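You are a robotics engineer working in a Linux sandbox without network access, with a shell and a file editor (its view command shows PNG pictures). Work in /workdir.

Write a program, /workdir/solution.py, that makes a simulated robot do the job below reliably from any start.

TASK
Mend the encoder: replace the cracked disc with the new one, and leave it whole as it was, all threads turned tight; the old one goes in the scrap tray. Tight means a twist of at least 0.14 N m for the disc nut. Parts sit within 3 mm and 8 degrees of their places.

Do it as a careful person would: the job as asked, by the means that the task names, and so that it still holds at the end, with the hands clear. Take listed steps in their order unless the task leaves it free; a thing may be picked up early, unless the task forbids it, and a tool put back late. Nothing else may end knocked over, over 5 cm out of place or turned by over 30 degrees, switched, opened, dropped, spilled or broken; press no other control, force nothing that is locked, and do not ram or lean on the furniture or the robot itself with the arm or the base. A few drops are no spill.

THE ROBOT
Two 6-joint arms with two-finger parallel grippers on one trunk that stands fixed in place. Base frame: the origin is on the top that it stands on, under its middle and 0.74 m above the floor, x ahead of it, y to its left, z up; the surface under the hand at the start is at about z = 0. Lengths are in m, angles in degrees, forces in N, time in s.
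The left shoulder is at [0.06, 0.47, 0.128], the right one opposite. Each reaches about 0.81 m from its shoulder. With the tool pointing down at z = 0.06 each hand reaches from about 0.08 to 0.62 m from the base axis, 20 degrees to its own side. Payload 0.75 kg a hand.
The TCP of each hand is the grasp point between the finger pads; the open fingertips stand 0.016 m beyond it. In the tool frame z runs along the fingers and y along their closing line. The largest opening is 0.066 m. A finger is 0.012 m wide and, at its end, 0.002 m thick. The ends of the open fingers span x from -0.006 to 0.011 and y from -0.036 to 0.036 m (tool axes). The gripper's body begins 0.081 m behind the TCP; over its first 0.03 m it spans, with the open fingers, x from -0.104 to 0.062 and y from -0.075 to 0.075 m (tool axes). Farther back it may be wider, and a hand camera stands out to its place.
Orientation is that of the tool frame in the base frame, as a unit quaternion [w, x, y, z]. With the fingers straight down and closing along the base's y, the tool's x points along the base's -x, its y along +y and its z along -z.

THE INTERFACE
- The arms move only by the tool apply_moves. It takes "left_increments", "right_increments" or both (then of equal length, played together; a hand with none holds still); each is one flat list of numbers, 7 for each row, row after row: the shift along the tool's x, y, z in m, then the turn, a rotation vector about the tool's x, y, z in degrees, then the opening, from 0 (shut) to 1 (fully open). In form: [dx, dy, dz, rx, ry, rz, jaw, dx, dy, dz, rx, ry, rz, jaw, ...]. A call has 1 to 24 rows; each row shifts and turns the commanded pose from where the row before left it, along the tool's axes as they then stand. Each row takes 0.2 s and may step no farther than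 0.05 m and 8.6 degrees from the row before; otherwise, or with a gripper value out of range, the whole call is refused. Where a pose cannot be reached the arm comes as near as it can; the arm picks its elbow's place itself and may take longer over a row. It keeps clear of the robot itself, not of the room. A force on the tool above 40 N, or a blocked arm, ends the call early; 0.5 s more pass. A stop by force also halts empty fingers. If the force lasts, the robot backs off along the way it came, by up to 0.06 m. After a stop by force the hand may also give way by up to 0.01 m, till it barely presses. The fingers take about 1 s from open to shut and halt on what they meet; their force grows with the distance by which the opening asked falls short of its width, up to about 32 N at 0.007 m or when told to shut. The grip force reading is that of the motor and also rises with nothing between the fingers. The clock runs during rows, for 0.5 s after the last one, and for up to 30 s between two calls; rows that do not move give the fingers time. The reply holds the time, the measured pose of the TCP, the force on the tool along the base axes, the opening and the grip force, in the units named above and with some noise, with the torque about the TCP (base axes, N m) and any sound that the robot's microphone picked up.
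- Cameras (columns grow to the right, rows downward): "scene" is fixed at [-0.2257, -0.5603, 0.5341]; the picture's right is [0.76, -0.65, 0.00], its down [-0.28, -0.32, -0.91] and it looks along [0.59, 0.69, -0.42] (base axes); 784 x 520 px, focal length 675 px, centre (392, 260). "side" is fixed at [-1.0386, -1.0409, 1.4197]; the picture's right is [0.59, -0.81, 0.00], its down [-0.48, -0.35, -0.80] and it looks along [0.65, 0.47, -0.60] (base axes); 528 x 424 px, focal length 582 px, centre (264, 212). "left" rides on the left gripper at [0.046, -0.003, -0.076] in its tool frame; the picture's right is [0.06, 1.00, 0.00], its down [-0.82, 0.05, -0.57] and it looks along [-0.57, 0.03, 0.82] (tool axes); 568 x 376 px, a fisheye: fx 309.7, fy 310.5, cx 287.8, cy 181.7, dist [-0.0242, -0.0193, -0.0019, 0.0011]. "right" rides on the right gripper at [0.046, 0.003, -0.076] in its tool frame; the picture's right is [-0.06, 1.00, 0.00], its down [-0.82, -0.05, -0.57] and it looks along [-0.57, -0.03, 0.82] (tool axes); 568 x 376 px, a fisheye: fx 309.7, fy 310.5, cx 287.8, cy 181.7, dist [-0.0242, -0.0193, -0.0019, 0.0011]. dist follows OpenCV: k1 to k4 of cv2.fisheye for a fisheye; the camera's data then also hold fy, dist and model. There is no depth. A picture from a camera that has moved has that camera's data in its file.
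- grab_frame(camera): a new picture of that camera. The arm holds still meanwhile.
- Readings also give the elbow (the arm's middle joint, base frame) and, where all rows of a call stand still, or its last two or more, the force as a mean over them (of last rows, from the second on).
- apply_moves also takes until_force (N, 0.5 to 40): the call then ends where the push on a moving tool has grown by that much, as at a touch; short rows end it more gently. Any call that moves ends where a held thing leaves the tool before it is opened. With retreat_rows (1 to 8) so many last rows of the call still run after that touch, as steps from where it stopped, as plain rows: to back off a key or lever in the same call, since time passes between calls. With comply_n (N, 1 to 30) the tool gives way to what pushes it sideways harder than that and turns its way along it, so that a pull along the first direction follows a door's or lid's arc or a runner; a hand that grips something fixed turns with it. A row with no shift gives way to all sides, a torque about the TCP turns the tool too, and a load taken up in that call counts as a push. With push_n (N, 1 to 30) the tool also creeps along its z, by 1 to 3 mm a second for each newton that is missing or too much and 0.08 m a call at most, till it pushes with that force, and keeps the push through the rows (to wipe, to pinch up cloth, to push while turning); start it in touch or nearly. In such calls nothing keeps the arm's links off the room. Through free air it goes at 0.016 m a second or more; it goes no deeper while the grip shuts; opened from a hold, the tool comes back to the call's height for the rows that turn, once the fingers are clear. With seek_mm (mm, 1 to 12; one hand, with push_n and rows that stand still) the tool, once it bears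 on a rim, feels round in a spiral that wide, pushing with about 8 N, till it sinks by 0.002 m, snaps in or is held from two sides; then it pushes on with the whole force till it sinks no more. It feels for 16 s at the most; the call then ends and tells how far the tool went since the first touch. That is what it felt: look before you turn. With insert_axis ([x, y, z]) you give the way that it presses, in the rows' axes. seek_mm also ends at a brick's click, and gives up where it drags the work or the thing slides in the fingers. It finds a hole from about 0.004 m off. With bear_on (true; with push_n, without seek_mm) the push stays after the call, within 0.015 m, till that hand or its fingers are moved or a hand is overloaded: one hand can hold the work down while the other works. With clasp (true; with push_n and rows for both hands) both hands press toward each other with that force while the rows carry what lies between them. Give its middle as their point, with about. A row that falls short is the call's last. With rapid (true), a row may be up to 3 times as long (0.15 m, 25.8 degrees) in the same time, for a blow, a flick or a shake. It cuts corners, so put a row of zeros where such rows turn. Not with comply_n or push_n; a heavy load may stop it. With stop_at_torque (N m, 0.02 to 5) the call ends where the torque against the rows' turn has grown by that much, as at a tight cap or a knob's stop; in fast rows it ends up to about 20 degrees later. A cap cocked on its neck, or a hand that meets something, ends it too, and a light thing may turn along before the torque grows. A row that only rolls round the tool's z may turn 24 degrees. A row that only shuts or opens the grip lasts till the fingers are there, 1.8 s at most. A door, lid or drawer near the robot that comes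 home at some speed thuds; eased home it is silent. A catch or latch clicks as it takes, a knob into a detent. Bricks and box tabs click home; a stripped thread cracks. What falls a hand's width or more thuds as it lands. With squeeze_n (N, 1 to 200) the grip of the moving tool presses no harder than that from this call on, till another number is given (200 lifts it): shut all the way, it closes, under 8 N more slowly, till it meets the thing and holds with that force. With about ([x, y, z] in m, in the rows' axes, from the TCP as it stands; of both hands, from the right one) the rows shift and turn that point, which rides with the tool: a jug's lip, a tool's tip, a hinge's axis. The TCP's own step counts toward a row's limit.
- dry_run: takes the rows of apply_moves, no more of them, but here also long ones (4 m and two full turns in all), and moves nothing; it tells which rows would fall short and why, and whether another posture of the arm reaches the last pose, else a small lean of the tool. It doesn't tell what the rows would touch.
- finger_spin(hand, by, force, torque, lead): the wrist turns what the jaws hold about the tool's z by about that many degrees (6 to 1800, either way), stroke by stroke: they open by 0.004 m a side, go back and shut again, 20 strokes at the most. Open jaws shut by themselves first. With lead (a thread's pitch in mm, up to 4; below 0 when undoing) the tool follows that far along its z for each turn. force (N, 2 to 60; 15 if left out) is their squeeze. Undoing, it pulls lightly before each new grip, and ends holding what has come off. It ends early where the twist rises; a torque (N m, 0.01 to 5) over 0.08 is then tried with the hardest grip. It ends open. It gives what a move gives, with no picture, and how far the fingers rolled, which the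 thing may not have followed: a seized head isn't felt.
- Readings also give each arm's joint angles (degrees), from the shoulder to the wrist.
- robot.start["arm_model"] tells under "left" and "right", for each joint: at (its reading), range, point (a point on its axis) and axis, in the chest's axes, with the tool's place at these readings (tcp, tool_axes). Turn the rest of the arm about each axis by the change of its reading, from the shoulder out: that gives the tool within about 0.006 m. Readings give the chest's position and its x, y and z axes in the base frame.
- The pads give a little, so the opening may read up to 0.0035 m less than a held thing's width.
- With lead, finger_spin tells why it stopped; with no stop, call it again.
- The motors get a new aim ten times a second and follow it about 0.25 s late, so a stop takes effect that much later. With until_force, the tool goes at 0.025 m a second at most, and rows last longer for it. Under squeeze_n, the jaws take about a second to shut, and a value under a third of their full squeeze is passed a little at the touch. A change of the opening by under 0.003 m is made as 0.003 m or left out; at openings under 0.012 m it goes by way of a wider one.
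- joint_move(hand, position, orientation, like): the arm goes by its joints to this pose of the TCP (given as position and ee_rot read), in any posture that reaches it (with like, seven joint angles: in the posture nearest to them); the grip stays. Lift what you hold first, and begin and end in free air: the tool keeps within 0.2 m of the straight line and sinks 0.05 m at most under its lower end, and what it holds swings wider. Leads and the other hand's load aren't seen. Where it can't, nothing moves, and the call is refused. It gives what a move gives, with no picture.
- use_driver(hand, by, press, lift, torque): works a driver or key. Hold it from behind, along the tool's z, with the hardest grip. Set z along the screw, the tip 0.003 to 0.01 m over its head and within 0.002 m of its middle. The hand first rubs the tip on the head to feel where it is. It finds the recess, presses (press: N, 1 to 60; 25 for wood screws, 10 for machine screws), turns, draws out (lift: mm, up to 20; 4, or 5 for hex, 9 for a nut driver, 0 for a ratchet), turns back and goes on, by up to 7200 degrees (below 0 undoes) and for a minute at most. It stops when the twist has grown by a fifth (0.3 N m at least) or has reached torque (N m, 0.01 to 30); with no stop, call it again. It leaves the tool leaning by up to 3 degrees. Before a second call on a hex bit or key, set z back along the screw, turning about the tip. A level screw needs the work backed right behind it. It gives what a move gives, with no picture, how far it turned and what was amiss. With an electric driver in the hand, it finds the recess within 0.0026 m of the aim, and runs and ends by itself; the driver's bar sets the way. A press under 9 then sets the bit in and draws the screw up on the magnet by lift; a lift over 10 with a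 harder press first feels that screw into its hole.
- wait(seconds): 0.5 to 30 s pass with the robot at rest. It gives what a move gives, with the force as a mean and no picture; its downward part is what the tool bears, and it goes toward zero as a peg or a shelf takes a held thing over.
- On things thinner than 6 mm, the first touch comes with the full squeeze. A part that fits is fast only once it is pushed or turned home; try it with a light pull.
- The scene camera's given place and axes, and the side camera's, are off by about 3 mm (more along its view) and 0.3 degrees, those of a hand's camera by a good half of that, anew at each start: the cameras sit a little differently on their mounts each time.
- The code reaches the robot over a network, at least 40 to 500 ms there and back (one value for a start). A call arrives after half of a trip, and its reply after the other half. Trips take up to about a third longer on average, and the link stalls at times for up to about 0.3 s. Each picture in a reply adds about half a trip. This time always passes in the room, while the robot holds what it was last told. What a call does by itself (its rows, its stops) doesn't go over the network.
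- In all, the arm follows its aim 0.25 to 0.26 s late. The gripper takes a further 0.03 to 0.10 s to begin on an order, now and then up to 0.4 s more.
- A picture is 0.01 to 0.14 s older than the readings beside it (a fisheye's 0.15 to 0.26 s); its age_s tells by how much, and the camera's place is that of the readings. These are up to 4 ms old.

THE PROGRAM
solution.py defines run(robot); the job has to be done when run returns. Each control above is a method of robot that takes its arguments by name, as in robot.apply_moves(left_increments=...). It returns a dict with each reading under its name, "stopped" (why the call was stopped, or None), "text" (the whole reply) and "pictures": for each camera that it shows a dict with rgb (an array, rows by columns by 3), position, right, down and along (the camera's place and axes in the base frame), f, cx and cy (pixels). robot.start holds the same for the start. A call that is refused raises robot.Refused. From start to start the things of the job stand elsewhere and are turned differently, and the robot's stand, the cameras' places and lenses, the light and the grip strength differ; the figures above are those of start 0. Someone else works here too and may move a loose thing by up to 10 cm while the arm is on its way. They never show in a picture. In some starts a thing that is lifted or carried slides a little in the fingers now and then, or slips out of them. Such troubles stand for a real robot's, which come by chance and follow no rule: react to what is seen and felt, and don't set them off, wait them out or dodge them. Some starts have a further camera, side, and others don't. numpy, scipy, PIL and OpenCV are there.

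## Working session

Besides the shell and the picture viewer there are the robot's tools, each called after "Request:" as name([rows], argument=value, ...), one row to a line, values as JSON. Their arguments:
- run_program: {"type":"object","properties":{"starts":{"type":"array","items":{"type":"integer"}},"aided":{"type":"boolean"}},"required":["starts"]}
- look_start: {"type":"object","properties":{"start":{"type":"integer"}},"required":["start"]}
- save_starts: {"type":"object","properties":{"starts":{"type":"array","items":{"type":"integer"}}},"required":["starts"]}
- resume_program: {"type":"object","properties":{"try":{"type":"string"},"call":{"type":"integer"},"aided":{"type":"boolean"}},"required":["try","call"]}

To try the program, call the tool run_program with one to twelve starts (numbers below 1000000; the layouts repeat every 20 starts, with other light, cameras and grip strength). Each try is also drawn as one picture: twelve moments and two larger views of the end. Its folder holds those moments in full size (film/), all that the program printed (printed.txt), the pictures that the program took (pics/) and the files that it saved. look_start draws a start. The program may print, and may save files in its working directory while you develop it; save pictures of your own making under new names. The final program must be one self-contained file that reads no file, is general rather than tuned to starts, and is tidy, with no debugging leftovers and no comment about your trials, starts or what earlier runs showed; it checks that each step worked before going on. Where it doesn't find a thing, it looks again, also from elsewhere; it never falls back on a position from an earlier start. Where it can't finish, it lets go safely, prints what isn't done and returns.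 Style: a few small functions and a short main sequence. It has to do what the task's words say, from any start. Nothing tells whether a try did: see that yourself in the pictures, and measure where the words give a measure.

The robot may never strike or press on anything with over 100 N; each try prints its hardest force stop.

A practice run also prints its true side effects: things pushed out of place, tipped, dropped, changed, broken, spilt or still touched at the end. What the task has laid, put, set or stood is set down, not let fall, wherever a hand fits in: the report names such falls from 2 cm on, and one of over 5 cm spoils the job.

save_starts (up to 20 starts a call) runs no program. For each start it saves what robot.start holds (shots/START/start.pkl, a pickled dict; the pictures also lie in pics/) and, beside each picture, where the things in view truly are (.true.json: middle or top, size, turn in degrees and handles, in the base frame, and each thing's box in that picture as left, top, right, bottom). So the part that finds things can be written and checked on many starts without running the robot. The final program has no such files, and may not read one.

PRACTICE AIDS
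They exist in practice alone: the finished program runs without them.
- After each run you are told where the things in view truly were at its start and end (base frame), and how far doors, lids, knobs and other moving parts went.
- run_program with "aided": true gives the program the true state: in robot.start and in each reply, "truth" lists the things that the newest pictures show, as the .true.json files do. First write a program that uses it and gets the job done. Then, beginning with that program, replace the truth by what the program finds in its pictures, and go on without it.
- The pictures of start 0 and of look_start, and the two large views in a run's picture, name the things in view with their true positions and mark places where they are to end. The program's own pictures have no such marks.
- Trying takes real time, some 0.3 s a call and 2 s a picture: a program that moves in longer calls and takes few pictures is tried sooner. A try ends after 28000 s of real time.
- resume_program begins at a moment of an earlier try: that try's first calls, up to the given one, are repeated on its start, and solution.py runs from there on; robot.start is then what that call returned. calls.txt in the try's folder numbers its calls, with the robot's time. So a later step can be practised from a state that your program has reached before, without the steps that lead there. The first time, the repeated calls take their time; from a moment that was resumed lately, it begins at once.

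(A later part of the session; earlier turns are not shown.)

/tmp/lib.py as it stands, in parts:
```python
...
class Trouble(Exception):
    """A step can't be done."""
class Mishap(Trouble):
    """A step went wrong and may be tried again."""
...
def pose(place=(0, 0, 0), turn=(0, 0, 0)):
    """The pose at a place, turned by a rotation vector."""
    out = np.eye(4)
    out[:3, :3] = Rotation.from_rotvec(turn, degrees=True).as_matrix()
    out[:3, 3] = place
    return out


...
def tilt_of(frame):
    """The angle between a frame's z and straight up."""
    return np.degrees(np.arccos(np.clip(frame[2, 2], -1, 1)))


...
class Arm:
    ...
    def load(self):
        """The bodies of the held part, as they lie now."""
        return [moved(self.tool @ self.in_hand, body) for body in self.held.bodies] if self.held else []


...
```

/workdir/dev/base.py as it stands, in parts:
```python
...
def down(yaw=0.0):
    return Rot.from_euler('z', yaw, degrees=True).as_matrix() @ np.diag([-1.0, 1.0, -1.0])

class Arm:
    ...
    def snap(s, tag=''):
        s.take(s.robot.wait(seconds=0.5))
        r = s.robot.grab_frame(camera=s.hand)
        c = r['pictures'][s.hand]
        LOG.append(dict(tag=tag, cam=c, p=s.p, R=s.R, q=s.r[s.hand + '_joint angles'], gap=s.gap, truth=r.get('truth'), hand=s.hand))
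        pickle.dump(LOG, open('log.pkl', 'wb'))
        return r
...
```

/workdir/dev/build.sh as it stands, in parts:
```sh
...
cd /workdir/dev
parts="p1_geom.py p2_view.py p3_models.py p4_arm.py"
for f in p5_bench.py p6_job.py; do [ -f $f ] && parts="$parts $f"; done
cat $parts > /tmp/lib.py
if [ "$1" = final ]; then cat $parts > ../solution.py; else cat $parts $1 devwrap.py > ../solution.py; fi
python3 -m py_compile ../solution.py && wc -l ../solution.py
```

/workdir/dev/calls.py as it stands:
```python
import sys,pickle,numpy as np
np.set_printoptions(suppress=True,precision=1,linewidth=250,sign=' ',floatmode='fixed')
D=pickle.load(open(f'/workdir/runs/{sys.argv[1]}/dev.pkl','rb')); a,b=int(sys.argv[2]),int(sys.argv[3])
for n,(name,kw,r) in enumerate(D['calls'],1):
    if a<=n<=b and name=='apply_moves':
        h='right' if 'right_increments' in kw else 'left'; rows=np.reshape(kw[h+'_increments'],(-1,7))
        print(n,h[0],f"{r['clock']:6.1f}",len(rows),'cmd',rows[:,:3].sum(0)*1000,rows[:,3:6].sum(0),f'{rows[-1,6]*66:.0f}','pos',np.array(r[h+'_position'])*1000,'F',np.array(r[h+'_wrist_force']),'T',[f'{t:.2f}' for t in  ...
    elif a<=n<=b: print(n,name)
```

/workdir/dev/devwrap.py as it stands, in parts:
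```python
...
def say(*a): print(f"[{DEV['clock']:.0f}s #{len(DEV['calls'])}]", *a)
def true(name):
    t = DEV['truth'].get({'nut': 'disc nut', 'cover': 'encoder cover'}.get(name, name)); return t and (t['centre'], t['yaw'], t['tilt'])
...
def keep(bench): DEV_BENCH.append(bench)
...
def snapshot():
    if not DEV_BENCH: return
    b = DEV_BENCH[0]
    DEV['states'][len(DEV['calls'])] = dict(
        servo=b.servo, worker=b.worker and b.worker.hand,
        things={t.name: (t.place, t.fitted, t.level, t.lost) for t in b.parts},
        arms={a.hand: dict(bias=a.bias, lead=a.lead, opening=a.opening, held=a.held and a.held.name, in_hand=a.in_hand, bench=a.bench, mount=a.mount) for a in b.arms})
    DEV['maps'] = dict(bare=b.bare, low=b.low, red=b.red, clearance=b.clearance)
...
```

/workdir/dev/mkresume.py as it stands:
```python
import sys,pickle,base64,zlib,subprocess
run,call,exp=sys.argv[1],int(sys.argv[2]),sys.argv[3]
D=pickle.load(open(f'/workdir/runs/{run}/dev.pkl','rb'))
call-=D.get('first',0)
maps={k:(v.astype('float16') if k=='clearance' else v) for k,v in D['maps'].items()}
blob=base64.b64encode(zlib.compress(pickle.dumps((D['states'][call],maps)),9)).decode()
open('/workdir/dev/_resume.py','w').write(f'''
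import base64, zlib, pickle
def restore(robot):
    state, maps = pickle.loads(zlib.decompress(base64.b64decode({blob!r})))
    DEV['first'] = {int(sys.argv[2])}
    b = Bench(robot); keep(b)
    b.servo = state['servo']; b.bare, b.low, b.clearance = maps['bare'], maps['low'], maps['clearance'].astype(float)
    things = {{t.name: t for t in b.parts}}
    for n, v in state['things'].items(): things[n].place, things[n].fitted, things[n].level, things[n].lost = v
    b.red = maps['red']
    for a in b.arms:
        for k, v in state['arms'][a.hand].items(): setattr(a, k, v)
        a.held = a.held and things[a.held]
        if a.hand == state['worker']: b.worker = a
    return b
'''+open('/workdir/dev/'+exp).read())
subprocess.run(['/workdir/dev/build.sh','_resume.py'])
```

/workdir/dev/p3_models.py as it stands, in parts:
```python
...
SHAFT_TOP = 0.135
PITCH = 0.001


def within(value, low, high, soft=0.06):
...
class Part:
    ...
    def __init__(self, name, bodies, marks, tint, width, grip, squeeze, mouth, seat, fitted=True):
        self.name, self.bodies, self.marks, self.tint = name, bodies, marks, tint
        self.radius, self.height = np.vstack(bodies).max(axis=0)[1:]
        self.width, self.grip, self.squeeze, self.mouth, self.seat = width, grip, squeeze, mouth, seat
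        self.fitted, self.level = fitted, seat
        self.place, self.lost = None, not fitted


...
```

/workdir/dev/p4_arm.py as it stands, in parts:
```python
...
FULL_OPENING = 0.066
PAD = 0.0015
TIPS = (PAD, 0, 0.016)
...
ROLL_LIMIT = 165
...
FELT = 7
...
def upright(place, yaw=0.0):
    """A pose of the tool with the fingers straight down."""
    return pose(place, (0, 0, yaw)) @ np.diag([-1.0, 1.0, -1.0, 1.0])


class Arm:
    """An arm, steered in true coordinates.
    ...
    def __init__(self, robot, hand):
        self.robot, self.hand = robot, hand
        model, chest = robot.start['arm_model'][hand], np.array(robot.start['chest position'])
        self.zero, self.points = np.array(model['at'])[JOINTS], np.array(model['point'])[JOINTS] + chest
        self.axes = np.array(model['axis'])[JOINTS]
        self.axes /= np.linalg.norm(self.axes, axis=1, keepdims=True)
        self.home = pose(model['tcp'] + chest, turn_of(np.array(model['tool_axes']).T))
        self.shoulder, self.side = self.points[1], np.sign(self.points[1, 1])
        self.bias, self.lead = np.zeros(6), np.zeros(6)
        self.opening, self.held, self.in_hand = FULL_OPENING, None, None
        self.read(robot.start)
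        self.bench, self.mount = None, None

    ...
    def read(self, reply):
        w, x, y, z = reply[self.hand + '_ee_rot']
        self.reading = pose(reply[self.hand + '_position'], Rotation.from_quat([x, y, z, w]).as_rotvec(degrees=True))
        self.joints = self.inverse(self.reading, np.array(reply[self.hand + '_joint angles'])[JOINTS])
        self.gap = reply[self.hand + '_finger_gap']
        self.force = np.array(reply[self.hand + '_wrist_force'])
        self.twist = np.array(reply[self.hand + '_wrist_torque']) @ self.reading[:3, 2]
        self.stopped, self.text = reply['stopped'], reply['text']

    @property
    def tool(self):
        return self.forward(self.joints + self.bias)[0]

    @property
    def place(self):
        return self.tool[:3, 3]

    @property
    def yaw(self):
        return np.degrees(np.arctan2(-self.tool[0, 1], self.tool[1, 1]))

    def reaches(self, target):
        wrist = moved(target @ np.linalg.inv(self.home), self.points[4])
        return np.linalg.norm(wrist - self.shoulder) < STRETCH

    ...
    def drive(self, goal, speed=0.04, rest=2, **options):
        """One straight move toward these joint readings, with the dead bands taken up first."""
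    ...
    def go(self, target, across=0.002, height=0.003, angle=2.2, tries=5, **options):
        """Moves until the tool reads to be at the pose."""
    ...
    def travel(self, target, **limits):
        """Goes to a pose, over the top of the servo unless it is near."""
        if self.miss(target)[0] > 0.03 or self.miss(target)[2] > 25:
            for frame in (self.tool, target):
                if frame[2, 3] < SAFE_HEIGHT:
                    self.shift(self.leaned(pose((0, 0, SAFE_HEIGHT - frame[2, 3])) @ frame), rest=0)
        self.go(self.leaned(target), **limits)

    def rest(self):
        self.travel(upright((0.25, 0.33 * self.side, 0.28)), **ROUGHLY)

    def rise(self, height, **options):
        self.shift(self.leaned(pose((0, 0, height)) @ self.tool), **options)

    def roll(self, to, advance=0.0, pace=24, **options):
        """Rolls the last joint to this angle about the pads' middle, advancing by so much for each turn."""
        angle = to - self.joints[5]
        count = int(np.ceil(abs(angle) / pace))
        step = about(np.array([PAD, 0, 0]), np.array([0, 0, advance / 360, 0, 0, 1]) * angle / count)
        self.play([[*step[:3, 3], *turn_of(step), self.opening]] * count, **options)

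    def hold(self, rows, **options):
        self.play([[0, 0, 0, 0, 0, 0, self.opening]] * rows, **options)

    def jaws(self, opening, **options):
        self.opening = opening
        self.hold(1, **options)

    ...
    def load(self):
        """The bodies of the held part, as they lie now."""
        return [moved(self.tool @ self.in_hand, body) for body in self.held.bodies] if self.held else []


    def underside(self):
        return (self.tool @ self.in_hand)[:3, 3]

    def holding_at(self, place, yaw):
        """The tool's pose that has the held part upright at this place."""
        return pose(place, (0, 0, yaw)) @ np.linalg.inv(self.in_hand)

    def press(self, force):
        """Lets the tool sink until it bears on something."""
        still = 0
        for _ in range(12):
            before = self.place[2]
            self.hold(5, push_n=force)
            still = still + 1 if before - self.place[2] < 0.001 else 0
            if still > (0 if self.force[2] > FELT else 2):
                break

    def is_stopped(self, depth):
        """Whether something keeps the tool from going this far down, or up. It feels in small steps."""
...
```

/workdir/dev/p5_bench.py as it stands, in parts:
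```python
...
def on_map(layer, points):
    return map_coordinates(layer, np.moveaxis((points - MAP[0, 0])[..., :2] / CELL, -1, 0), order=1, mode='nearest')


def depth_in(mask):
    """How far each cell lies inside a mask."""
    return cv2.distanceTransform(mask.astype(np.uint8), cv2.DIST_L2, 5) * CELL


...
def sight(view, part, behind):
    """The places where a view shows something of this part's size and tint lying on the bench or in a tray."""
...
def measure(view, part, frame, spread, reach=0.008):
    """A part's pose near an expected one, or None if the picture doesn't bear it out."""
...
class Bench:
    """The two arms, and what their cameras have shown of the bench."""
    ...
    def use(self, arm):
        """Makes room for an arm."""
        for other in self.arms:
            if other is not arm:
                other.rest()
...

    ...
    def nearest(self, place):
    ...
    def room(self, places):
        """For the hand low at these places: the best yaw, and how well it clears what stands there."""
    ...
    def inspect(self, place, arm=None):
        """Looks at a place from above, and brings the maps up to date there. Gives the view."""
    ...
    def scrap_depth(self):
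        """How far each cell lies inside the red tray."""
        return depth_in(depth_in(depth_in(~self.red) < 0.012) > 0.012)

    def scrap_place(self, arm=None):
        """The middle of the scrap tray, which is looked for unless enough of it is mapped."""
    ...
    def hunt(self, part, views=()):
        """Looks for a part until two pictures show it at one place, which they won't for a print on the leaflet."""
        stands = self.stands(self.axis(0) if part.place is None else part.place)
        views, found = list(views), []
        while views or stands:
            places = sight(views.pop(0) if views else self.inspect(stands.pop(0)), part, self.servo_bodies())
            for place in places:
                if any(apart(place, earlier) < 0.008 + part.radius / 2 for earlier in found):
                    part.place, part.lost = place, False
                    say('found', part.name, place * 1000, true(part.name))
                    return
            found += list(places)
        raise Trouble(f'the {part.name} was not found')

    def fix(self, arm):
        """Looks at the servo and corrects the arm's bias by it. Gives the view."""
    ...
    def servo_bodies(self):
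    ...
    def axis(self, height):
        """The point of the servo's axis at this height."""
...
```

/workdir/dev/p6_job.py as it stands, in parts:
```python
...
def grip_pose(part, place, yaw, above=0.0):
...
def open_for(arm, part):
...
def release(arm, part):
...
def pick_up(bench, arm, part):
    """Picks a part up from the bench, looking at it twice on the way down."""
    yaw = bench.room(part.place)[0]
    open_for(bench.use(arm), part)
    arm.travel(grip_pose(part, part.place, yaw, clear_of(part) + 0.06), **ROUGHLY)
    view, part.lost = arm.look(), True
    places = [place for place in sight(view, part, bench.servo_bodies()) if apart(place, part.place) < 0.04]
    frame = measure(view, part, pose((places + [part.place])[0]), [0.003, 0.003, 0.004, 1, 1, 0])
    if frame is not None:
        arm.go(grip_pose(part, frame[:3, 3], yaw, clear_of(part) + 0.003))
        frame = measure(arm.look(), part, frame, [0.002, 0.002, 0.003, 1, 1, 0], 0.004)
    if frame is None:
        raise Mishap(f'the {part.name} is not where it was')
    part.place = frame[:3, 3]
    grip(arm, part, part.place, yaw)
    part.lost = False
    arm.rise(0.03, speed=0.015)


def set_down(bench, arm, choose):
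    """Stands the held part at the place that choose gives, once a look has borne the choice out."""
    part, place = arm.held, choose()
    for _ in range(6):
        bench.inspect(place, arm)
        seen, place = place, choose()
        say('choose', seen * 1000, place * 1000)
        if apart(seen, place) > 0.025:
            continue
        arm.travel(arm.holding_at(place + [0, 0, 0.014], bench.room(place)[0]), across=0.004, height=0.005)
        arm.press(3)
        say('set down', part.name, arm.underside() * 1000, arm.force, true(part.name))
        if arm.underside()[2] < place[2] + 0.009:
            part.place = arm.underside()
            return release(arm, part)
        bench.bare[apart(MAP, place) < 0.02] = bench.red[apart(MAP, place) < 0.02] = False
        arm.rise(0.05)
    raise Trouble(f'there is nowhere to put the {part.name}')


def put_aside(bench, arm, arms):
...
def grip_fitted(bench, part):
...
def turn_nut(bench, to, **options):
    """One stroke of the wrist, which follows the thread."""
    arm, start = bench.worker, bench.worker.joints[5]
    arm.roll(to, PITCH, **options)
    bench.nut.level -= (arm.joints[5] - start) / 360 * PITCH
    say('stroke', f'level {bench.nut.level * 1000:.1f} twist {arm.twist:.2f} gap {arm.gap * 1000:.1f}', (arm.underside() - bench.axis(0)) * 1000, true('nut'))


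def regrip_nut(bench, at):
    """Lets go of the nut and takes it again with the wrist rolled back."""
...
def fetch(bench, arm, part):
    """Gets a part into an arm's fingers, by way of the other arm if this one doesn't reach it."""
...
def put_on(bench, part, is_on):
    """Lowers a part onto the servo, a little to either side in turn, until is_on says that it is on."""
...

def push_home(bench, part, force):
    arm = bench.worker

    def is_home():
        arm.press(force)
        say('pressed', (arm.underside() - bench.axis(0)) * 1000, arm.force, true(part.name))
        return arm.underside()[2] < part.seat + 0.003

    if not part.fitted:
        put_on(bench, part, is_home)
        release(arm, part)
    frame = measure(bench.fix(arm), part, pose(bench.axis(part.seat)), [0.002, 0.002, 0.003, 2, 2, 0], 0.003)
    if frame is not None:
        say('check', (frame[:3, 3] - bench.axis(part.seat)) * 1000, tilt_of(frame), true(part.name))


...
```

```bash
cd /workdir; python3 - <<'EOF'
import pickle, numpy as np
np.set_printoptions(suppress=True, precision=3, linewidth=200)
D=pickle.load(open('runs/024_start0/dev.pkl','rb'))
for h in ('left','right'):
    m=D['start']['arm_model'][h]
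    print(h, m['at'], m['range']); print(np.array(m['axis'])); print(np.array(m['tool_axes']))
print(D['calls'][23][2]['text'])
print(D['calls'][23][2].keys())
EOF
python3 dev/calls.py 024_start0 177 183;  python3 dev/calls.py 024_start0 246 256; grep -n -B3 -A3 "pop" runs/005_start0/printed.txt | cut -c1-200; python3 dev/calls.py 014_start0 20 24
```

```text
left [60.34, 19.1, 0.0, 51.75, -0.01, 109.92, 60.21] [[-175.0, 175.0], [-104.0, 70.0], [0.0, 0.0], [2.0, 178.0], [-175.0, 175.0], [-105.0, 126.0], [-175.0, 175.0]]
[[ 0.     0.    -1.   ]
 [ 0.869  0.495  0.   ]
 [ 0.     0.     0.   ]
 [ 0.869  0.495  0.   ]
 [-0.468  0.821 -0.328]
 [ 0.869  0.495  0.   ]
 [ 0.007 -0.012  1.   ]]
[[-1.     0.001  0.006]
 [ 0.002  1.     0.012]
 [-0.006  0.012 -1.   ]]
right [49.32, 1.16, 0.0, 76.33, -0.09, 103.18, 49.17] [[-175.0, 175.0], [-104.0, 70.0], [0.0, 0.0], [2.0, 178.0], [-175.0, 175.0], [-105.0, 126.0], [-175.0, 175.0]]
[[ 0.     0.     1.   ]
 [-0.758  0.652  0.   ]
 [ 0.     0.     0.   ]
 [-0.758  0.652  0.   ]
 [ 0.636  0.74   0.217]
 [-0.758  0.652 -0.002]
 [-0.006 -0.01  -1.   ]]
[[-1.    -0.001  0.006]
 [-0.001  1.    -0.01 ]
 [-0.006 -0.01  -1.   ]]
clock: 36.8
left_position: [0.2473, 0.3247, 0.2815]
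left_ee_rot: [0.003, 0.032, 0.999, -0.005]
left_wrist_force: [1.0, -2.5, 0.2]
left_mean force: [1.67, -1.64, 0.39]
left_wrist_torque: [-0.03, -0.13, 0.05]
left_finger_gap: 0.0659
left_grasp_force: 0.2
left_joint angles: [37.5, -22.6, 0.0, 102.4, 0.4, 99.6, 33.8]
left_elbow: [0.0123, 0.5071, 0.4279]
right_position: [0.2788, -0.0667, 0.1343]
right_ee_rot: [0.027, -0.012, 0.999, -0.018]
right_wrist_force: [-3.3, -5.8, 0.3]
right_mean force: [-2.38, -5.14, -0.74]
right_wrist_torque: [0.13, -0.12, 0.0]
right_finger_gap: 0.0542
right_grasp_force: 18.9
right_joint angles: [63.1, 21.4, 0.0, 78.6, -3.8, 80.4, 62.4]
right_elbow: [0.1341, -0.323, 0.3859]
right joints allow a turn about the tool's z of: [110.0, -230.0]
chest position: [-0.0001, -0.0, 0.128]
chest axes: [[1.0, 0.0, 0.0], [0.0, 1.0, 0.0], [0.0, 0.0, 1.0]]
heard: pop
dict_keys(['stopped', 'text', 'clock', 'left_position', 'left_ee_rot', 'left_wrist_force', 'left_mean force', 'left_wrist_torque', 'left_finger_gap', 'left_grasp_force', 'left_joint angles', 'left_elbow', 'right_position', 'right_ee_rot', 'right_wrist_force', 'right_mean force', 'right_wrist_torque', 'right_finger_gap', 'right_grasp_force', 'right_joint angles', 'right_elbow', "right joints allow a turn about the tool's z of", 'chest position', 'chest axes', 'heard', 'truth'])
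177 r  293.0 4 cmd [ 0.1  0.2  3.3] [ 0.4  0.2 -0.0] 0 pos [281.0 -67.2 143.0] F [-1.5 -1.6  1.0] T -0.01 gap 16.4 q6 62.4 {} 
178 r  294.6 5 cmd [ 0.0  0.0  0.0] [ 0.0  0.0  0.0] 0 pos [281.0 -66.0 135.6] F [-0.4  1.3  3.5] T 0.00 gap 16.4 q6 62.4 {'push_n': 4} 
179 r  296.1 5 cmd [ 0.0  0.0  0.0] [ 0.0  0.0  0.0] 0 pos [281.0 -66.1 130.1] F [-1.2  2.7 16.1] T 0.00 gap 16.4 q6 62.3 {'push_n': 4} 
180 r  297.7 5 cmd [ 0.0  0.0  0.0] [ 0.0  0.0  0.0] 0 pos [280.9 -66.4 130.2] F [-0.5 -0.2  8.1] T -0.01 gap 16.4 q6 62.3 {'push_n': 4} 
181 r  298.7 1 cmd [ 0.0  0.0  0.0] [ 0.0  0.0  0.0] 33 pos [281.7 -67.7 130.1] F [  0.6   1.5  14.4] T 0.01 gap 32.0 q6 62.3 {} 
182 r  300.9 8 cmd [ -2.1  -2.1 -39.7] [ 0.2  0.0  0.5] 33 pos [282.0 -69.6 156.9] F [-2.3 -4.7 -3.9] T 0.00 gap 32.4 q6 62.2 {} 
183 grab_frame
246 r  421.6 4 cmd [-2.7  2.8 -4.4] [ 0.6  2.6  0.0] 37 pos [277.9 -67.6 144.3] F [ 4.4  9.5  2.0] T -0.02 gap 36.3 q6 -164.7 {} 
247 r  422.7 1 cmd [ 0.0  0.0  0.0] [ 0.0  0.0  0.0] 0 pos [277.2 -67.3 144.0] F [ 4.2 10.3 -1.2] T -0.08 gap 20.3 q6 -165.0 {'squeeze_n': 200} 
248 r  428.4 24 cmd [ 1.0 -8.6  0.9] [   0.0    0.0  330.0] 0 pos [279.2 -66.5 144.0] F [ 1.4  2.3  1.2] T -0.13 gap 20.3 q6 78.7 {'stop_at_torque': 0.06} stopped in row 19 (r
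249 r  429.4 2 cmd [ 0.0 -0.1  0.0] [ 0.0  0.0  3.0] 0 pos [279.2 -66.5 144.0] F [ 1.6  1.4  0.7] T 0.14 gap 20.3 q6 79.8 {} 
250 r  430.4 2 cmd [ 0.0 -0.1  0.0] [ 0.0  0.0  3.0] 0 pos [279.2 -66.6 144.0] F [ 0.6  1.0  2.1] T 0.18 gap 20.3 q6 82.8 {} 
251 r  431.3 2 cmd [ 0.0 -0.1  0.0] [ 0.0  0.0  3.0] 0 pos [279.2 -66.7 144.0] F [ 0.7  1.4  1.4] T 0.20 gap 20.3 q6 85.8 {} 
252 r  432.3 2 cmd [ 0.0 -0.1  0.0] [ 0.0  0.0  3.0] 0 pos [279.2 -66.7 144.0] F [ 1.5  3.2  3.6] T 0.21 gap 20.3 q6 88.7 {} 
253 r  433.3 2 cmd [ 0.0 -0.1  0.0] [ 0.0  0.0  3.0] 0 pos [279.2 -66.8 144.0] F [ 1.2  1.9  2.1] T 0.26 gap 20.3 q6 91.2 {} 
254 r  434.2 2 cmd [-0.4 -0.1 -5.4] [-0.7  0.0  0.0] 0 pos [279.2 -66.8 143.9] F [ 3.1  4.3  0.3] T 0.19 gap 20.3 q6 91.8 {} 
255 r  435.2 1 cmd [ 0.0  0.0  0.0] [ 0.0  0.0  0.0] 37 pos [279.1 -66.8 144.0] F [ 2.2  3.0  1.0] T 0.01 gap 36.3 q6 92.7 {} 
256 r  437.4 8 cmd [ -2.5   1.1 -34.3] [ 0.7 -0.1  0.4] 37 pos [279.5 -67.2 175.1] F [-2.2 -2.4 -4.0] T -0.03 gap 36.3 q6 92.6 {} 
3-shut t=28.8 p=[276.9 -66.8 130.6] p-cmd=[ 2.1 -2.1  1. ] rot=[-0.12 -0.25  1.83] F=[1.7 1.2 4. ] T=[-0.21, -0.02, -0.06] gap=53.8 g=18.4 stop=None pics=[]
4-up t=31.3 p=[276.6 -67.2 131.8] p-cmd=[ 1.8 -2.5 -3.8] rot=[-0.23 -0.13  1.83] F=[-1.7 -3.5 -3.5] T=[0.16, -0.14, 0.04] gap=53.8 g=18.4 stop=None pics=[]
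5-0]]
6:heard: pop
7-up t=32.7 p=[276.4 -67.9 135.7] p-cmd=[ 1.6 -3.2 -5.9] rot=[-0.57  0.1   1.83] F=[-1.7 -3.2 -2.9] T=[0.16, -0.14, -0.02] gap=53.8 g=17.7 stop=None pics=[]
8-0]]
9-up t=34.1 p=[276.3 -67.9 140.5] p-cmd=[ 1.5 -3.2 -7.1] rot=[-0.8   0.22  1.84] F=[-2.2 -4.1 -3.6] T=[0.12, -0.12, -0.03] gap=53.8 g=18.5 stop=None pics=[]
20 grab_frame
21 r   32.6 8 cmd [  1.4   3.0  49.8] [ 1.1  0.9  0.1] 66 pos [280.5 -66.3 136.0] F [ 0.9  1.6  2.9] T -0.01 gap 65.9 q6 62.2 {} 
22 r   34.0 1 cmd [ 0.0  0.0  0.0] [ 0.0  0.0  0.0] 0 pos [280.7 -66.4 133.6] F [-1.0 -2.7  2.1] T -0.01 gap 54.2 q6 62.1 {'squeeze_n': 20} 
23 r   36.9 12 cmd [ -4.6  -0.9 -70.9] [-1.7 -1.0  0.8] 0 pos [280.2 -68.6 185.9] F [-1.1 -0.7 -4.5] T 0.01 gap 54.2 q6 62.1 {} 
24 r   38.2 2 cmd [ -0.8  -0.1 -12.3] [ 0.0  0.0  0.2] 0 pos [280.1 -68.5 199.8] F [-1.2 -2.0 -3.2] T 0.06 gap 54.2 q6 62.3 {} 
```

```bash
cd /workdir; python3 dev/calls.py 025_start0 1 20; python3 - <<'EOF'
import pickle
D=pickle.load(open('runs/025_start0/dev.pkl','rb'))
for c in D['calls'][1:4]: print(c[2].get('heard'), '|', c[2]['text'].split('\n')[-3:])
EOF
```

```text
1 r  470.4 10 cmd [ 0.0  0.0  0.0] [ 0.0  0.0  0.0] 66 pos [279.7 -66.8  93.7] F [ 1.4  1.7  3.8] T 0.01 gap 65.9 q6 62.5 {'push_n': 10} 
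2 r  473.0 10 cmd [ 0.0  0.0  0.0] [ 0.0  0.0  0.0] 66 pos [281.9 -66.0  72.9] F [-1.2 -0.7 15.3] T 0.04 gap 65.9 q6 62.6 {'push_n': 13} 
3 r  475.6 10 cmd [ 0.0  0.0  0.0] [ 0.0  0.0  0.0] 66 pos [281.6 -66.3  72.3] F [-2.2 -1.5 18.4] T 0.10 gap 65.9 q6 62.5 {'push_n': 16} 
4 r  478.1 10 cmd [ 0.0  0.0  0.0] [ 0.0  0.0  0.0] 66 pos [281.7 -65.9  72.2] F [-2.9 -2.5 23.5] T 0.03 gap 65.9 q6 62.5 {'push_n': 20} 
5 r  480.7 10 cmd [ 0.0  0.0  0.0] [ 0.0  0.0  0.0] 66 pos [282.2 -65.5  71.9] F [-2.0 -2.2 26.5] T -0.06 gap 65.9 q6 62.6 {'push_n': 24} 
6 r  483.3 10 cmd [ 0.0  0.0  0.0] [ 0.0  0.0  0.0] 66 pos [282.4 -65.2  71.9] F [-2.9 -2.2 31.0] T -0.01 gap 65.9 q6 62.6 {'push_n': 28} 
7 r  484.6 4 cmd [ -2.0   1.2 -18.6] [-2.0 -1.1  0.1] 66 pos [282.5 -64.6  72.5] F [  1.8   5.8  12.9] T 0.00 gap 65.9 q6 62.7 {} 
8 r  486.0 4 cmd [-0.4  0.2 -3.1] [-0.3 -0.2  0.0] 66 pos [282.5 -64.6  72.6] F [ 1.5  4.4  6.7] T -0.01 gap 65.9 q6 62.8 {} 
9 r  487.4 4 cmd [-0.3  0.2 -2.5] [-0.3 -0.1  0.0] 66 pos [282.5 -64.7  72.5] F [  4.4  11.1   9.6] T -0.09 gap 65.9 q6 62.8 {} 
10 r  488.8 4 cmd [-0.3  0.2 -2.5] [-0.3 -0.1  0.0] 66 pos [282.5 -64.8  72.6] F [ 3.1  8.1  5.0] T -0.07 gap 65.9 q6 62.8 {} 
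11 r  490.1 4 cmd [-0.3  0.2 -2.5] [-0.3 -0.1  0.0] 66 pos [282.4 -65.4  72.5] F [ 4.2  9.4  5.6] T -0.10 gap 65.9 q6 62.8 {} 
12 r  491.5 4 cmd [-0.3  0.2 -2.5] [-0.3 -0.1  0.0] 66 pos [282.3 -66.4  72.5] F [ 0.7  3.9  0.3] T -0.05 gap 65.9 q6 62.8 {} 
13 r  492.9 4 cmd [-0.3  0.2 -2.5] [-0.3 -0.1  0.0] 66 pos [282.4 -66.5  72.5] F [ 2.9  9.3  2.6] T -0.01 gap 65.9 q6 62.7 {} 
14 r  494.3 4 cmd [-0.3  0.2 -2.5] [-0.3 -0.1  0.0] 66 pos [283.3 -67.7  72.4] F [ 0.5  3.3 -2.6] T 0.02 gap 65.9 q6 62.6 {} 
15 r  495.6 4 cmd [-0.3  0.2 -2.5] [-0.3 -0.1  0.0] 66 pos [283.4 -67.8  72.4] F [ 4.3  8.6 -0.9] T 0.01 gap 65.9 q6 62.6 {} 
16 r  497.0 4 cmd [-0.3  0.2 -2.5] [-0.3 -0.1  0.0] 66 pos [283.2 -68.3  73.9] F [ 2.1  6.3 -3.0] T -0.02 gap 65.9 q6 62.6 {} 
17 r  498.4 4 cmd [-0.3  0.2 -2.5] [-0.3 -0.1  0.0] 66 pos [283.8 -68.0  77.7] F [ 3.3  6.8 -1.3] T 0.00 gap 65.9 q6 62.6 {} 
18 r  499.8 4 cmd [-0.3  0.2 -2.5] [-0.3 -0.1  0.0] 66 pos [283.5 -69.0  78.7] F [ 1.8  4.0 -4.0] T 0.03 gap 65.9 q6 62.6 {} 
19 r  501.2 4 cmd [-0.3  0.2 -2.5] [-0.3 -0.1  0.0] 66 pos [283.7 -68.1  82.1] F [ 3.2  5.3 -1.4] T 0.00 gap 65.9 q6 62.5 {} 
20 r  502.5 4 cmd [-0.3  0.2 -2.5] [-0.3 -0.1  0.0] 66 pos [284.3 -67.9  84.4] F [ 2.3  6.1 -1.3] T -0.02 gap 65.9 q6 62.5 {} 
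None | ["right joints allow a turn about the tool's z of: [110.0, -230.0]", 'chest position: [-0.0001, -0.0, 0.128]', 'chest axes: [[1.0, 0.0, 0.0002], [0.0, 1.0, 0.0], [-0.0002, 0.0, 1.0]]']
snap | ['chest position: [-0.0001, -0.0, 0.128]', 'chest axes: [[1.0, 0.0, 0.0002], [0.0, 1.0, 0.0], [-0.0002, 0.0, 1.0]]', 'heard: snap']
None | ["right joints allow a turn about the tool's z of: [110.0, -230.0]", 'chest position: [-0.0001, -0.0, 0.128]', 'chest axes: [[1.0, 0.0, 0.0002], [0.0, 1.0, 0.0], [-0.0002, 0.0, 1.0]]']
```

```bash
cd /workdir/dev; python3 - <<'EOF'
import re
s=open('p4_arm.py').read()
s=s.replace("""        self.stopped, self.text = reply['stopped'], reply['text']
""","""        self.stopped = reply['stopped']
        self.snapped |= 'snap' in (reply.get('heard') or '')
""")
s=s.replace("""        self.opening, self.held, self.in_hand = FULL_OPENING, None, None
""","""        self.opening, self.held, self.in_hand, self.snapped = FULL_OPENING, None, None, False
""")
s=s.replace("""    def reaches(self, target):""","""    @property
    def wrist(self):
        \"\"\"The angle of the last joint about the tool's z.\"\"\"
        return -self.side * self.joints[5]

    def reaches(self, target):""")
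s=s.replace("angle = to - self.joints[5]","angle = to - self.wrist")
s=s.replace("""if self.held else []


""","""if self.held else []

""")
s=s.replace("""    def press(self, force):
        \"\"\"Lets the tool sink until it bears on something.\"\"\"
        still = 0
        for _ in range(12):
            before = self.place[2]
            self.hold(5, push_n=force)
            still = still + 1 if before - self.place[2] < 0.001 else 0
            if still > (0 if self.force[2] > FELT else 2):
                break
""","""    def settle(self):
        \"\"\"Lets the tool sink until it bears lightly on something.\"\"\"
        still = 0
        for _ in range(12):
            before = self.place[2]
            self.hold(5, push_n=3)
            still = still + 1 if before - self.place[2] < 0.001 else 0
            if still > (0 if self.force[2] > FELT else 2):
                break
        self.hold(3, push_n=1)
""")
open('p4_arm.py','w').write(s)

s=open('p3_models.py').read()
s=s.replace("self.place, self.lost = None, not fitted","self.place, self.yaw, self.lost = None, 0, not fitted")
open('p3_models.py','w').write(s)

s=open('p5_bench.py').read()
s=s.replace("""        return depth_in(depth_in(depth_in(~self.red) < 0.012) > 0.012)
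""","""        red = depth_in(depth_in(~self.red) < 0.012) > 0.012
        tray = np.zeros(red.shape, np.uint8)
        outlines = cv2.findContours(red.astype(np.uint8), cv2.RETR_EXTERNAL, cv2.CHAIN_APPROX_SIMPLE)[0]
        for outline in sorted(outlines, key=cv2.contourArea)[-1:]:
            cv2.fillConvexPoly(tray, cv2.convexHull(outline), 1)
        return depth_in(tray)
""")
s=s.replace("part.place, part.lost = place, False\n","part.place, part.yaw, part.lost = place, self.room(place)[0], False\n")
open('p5_bench.py','w').write(s)

s=open('p6_job.py').read()
s=s.replace("""    yaw = bench.room(part.place)[0]
    open_for(bench.use(arm), part)
    arm.travel(grip_pose(part, part.place, yaw,""","""    yaw = part.yaw
    open_for(bench.use(arm), part)
    arm.travel(grip_pose(part, part.place, yaw,""")
s=s.replace("""        arm.travel(arm.holding_at(place + [0, 0, 0.014], bench.room(place)[0]), across=0.004, height=0.005)
        arm.press(3)
""","""        part.yaw = bench.room(place)[0]
        arm.travel(arm.holding_at(place + [0, 0, 0.014], part.yaw), across=0.004, height=0.005)
        arm.settle()
""")
s=s.replace("bench.worker.joints[5]","bench.worker.wrist").replace("arm.joints[5]","arm.wrist")
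a=s.index("def push_home(")
s=s[:a]+'''def seat(bench, part):
    """Slides a part down onto its seat, and checks that it lies there."""
    arm = bench.worker

    def is_home():
        arm.settle()
        say('pressed', (arm.underside() - bench.axis(0)) * 1000, arm.force, true(part.name))
        return arm.underside()[2] < part.seat + 0.0035

    if not part.fitted:
        put_on(bench, part, is_home)
        release(arm, part)
    frame = measure(bench.fix(arm), part, pose(bench.axis(part.seat)), [0.002, 0.002, 0.003, 2, 2, 0], 0.003)
    if frame is not None:
        say('check', (frame[:3, 3] - bench.axis(part.seat)) * 1000, tilt_of(frame), true(part.name))
    if frame is None or np.linalg.norm(frame[:3, 3] - bench.axis(part.seat)) > 0.004 or tilt_of(frame) > 6:
        raise Trouble(f'the {part.name} does not lie on its seat')


def tighten(arm, idle):
    """Turns on in small steps while the twist rises. Gives the most that it has come to."""
    twists = [0, 0, 0]
    while len(twists) < 20 and arm.wrist < ROLL_LIMIT + 5 and np.mean(twists[-3:]) < 1.35 * TIGHT:
        arm.roll(arm.wrist + 3, pace=1.5)
        twists.append(-arm.twist - idle)
        if len(twists) > 6 and np.mean(twists[-3:]) < 0.04:
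            break
    say('twist', idle, np.array(twists[3:]), true('nut'))
    return np.convolve(twists, np.ones(3) / 3, 'valid').max()


# ---------------------------------------------------------------- the job

def park(bench, part):
    fetch(bench, bench.worker, part)
    put_aside(bench, bench.worker, [bench.worker])


def scrap(bench, part):
    arm = bench.nearest(bench.scrap_place())
    fetch(bench, arm, part)
    set_down(bench, arm, lambda: bench.scrap_place(arm))
    places = sight(bench.inspect(part.place), part, bench.servo_bodies())
    say('scrap check', [(p * 1000, on_map(bench.scrap_depth(), p[None])) for p in places])
    if not np.any(on_map(bench.scrap_depth(), places) > 0.012):
        part.lost = True
        raise Mishap(f'the {part.name} is not seen in the scrap tray')


def screw_on(bench, nut):
    arm = bench.worker

    def has_taken():
        home, nut.level = arm.wrist, SHAFT_TOP - 0.0025
        turn_nut(bench, ROLL_LIMIT, pace=14, stop_at_torque=0.08)
        if arm.is_stopped(-0.003):
            return True
        arm.rise(0.01)
        arm.roll(home)
        return False

    if nut.fitted:
        grip_fitted(bench, nut)
    else:
        put_on(bench, nut, has_taken)
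    idle = [0.05]
    for _ in range(12):
        regrip_nut(bench, -ROLL_LIMIT)
        turn_nut(bench, ROLL_LIMIT, pace=14, stop_at_torque=0.06)
        if not arm.stopped:
            idle.append(-arm.twist)
        elif tighten(arm, np.median(idle)) > 1.15 * TIGHT:
            arm.drive(arm.joints, rest=0)
            return release(arm, nut)
    raise Trouble('the nut does not get tight')


def snap_on(bench, cover):
    """Seats the cover and presses on its top until it is heard to snap."""
    arm = bench.worker
    arm.snapped = False
    seat(bench, cover)
    arm.jaws(0.02)
    top = upright(bench.axis(cover.seat + cover.height + TIPS[2])) @ pose((-PAD, 0, 0))
    arm.go(pose((0, 0, 0.006)) @ top)
    arm.settle()
    for force in (16, 22, 28):
        if not arm.snapped:
            arm.hold(10, push_n=force)
            say('push', force, arm.force, (arm.place - top[:3, 3]) * 1000, true('cover'))
    arm.hold(8, push_n=1)
    arm.rise(0.04)
    if not arm.snapped:
        raise Trouble('the cover was not heard to snap')


def attempt(step, *arguments):
    for tries_left in range(4, -1, -1):
        try:
            return step(*arguments)
        except Mishap as mishap:
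            if not tries_left:
                raise
            print(f'Once more, as {mishap}.')


def let_go(bench, arm):
    """Frees a hand: what it holds stays on the servo if it is fitted, and else is put down."""
    try:
        if arm.held and not arm.held.fitted:
            put_aside(bench, arm, [arm])
    except Trouble:
        arm.settle()
    if arm.held:
        release(arm, arm.held)


def run(robot):
    bench = Bench(robot)
    keep(bench)
    steps = [('finding the servo and the new disc', Bench.survey),
             ('taking the cover off', park, bench.cover),
             ('taking the nut off', park, bench.nut),
             ('scrapping the cracked disc', scrap, bench.old),
             ('fitting the new disc', seat, bench.new),
             ('tightening the nut', screw_on, bench.nut),
             ('closing the cover', snap_on, bench.cover)]
    try:
        while steps:
            attempt(steps[0][1], bench, *steps[0][2:])
            steps.pop(0)
        print('The encoder is mended.')
    except (Trouble, robot.Refused) as trouble:
        print(f'Stopped, as {trouble}. Not done: ' + ', '.join(step[0] for step in steps) + '.')
    for arm in bench.arms:
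        let_go(bench, arm)
        arm.rest()
'''
open('p6_job.py','w').write(s)
s=open('p3_models.py').read()
s=s.replace("PITCH = 0.001\n","PITCH = 0.001\nTIGHT = 0.14\n")
open('p3_models.py','w').write(s)
s=open('devwrap.py').read()
s=s.replace("(t.place, t.fitted, t.level, t.lost)","(t.place, t.fitted, t.level, t.lost, t.yaw)")
open('devwrap.py','w').write(s)
s=open('mkresume.py').read()
s=s.replace("things[n].level, things[n].lost = v","things[n].level, things[n].lost, things[n].yaw = (*v, 0)[:5]")
open('mkresume.py','w').write(s)
EOF
./build.sh
```

```text
1260 ../solution.py
```

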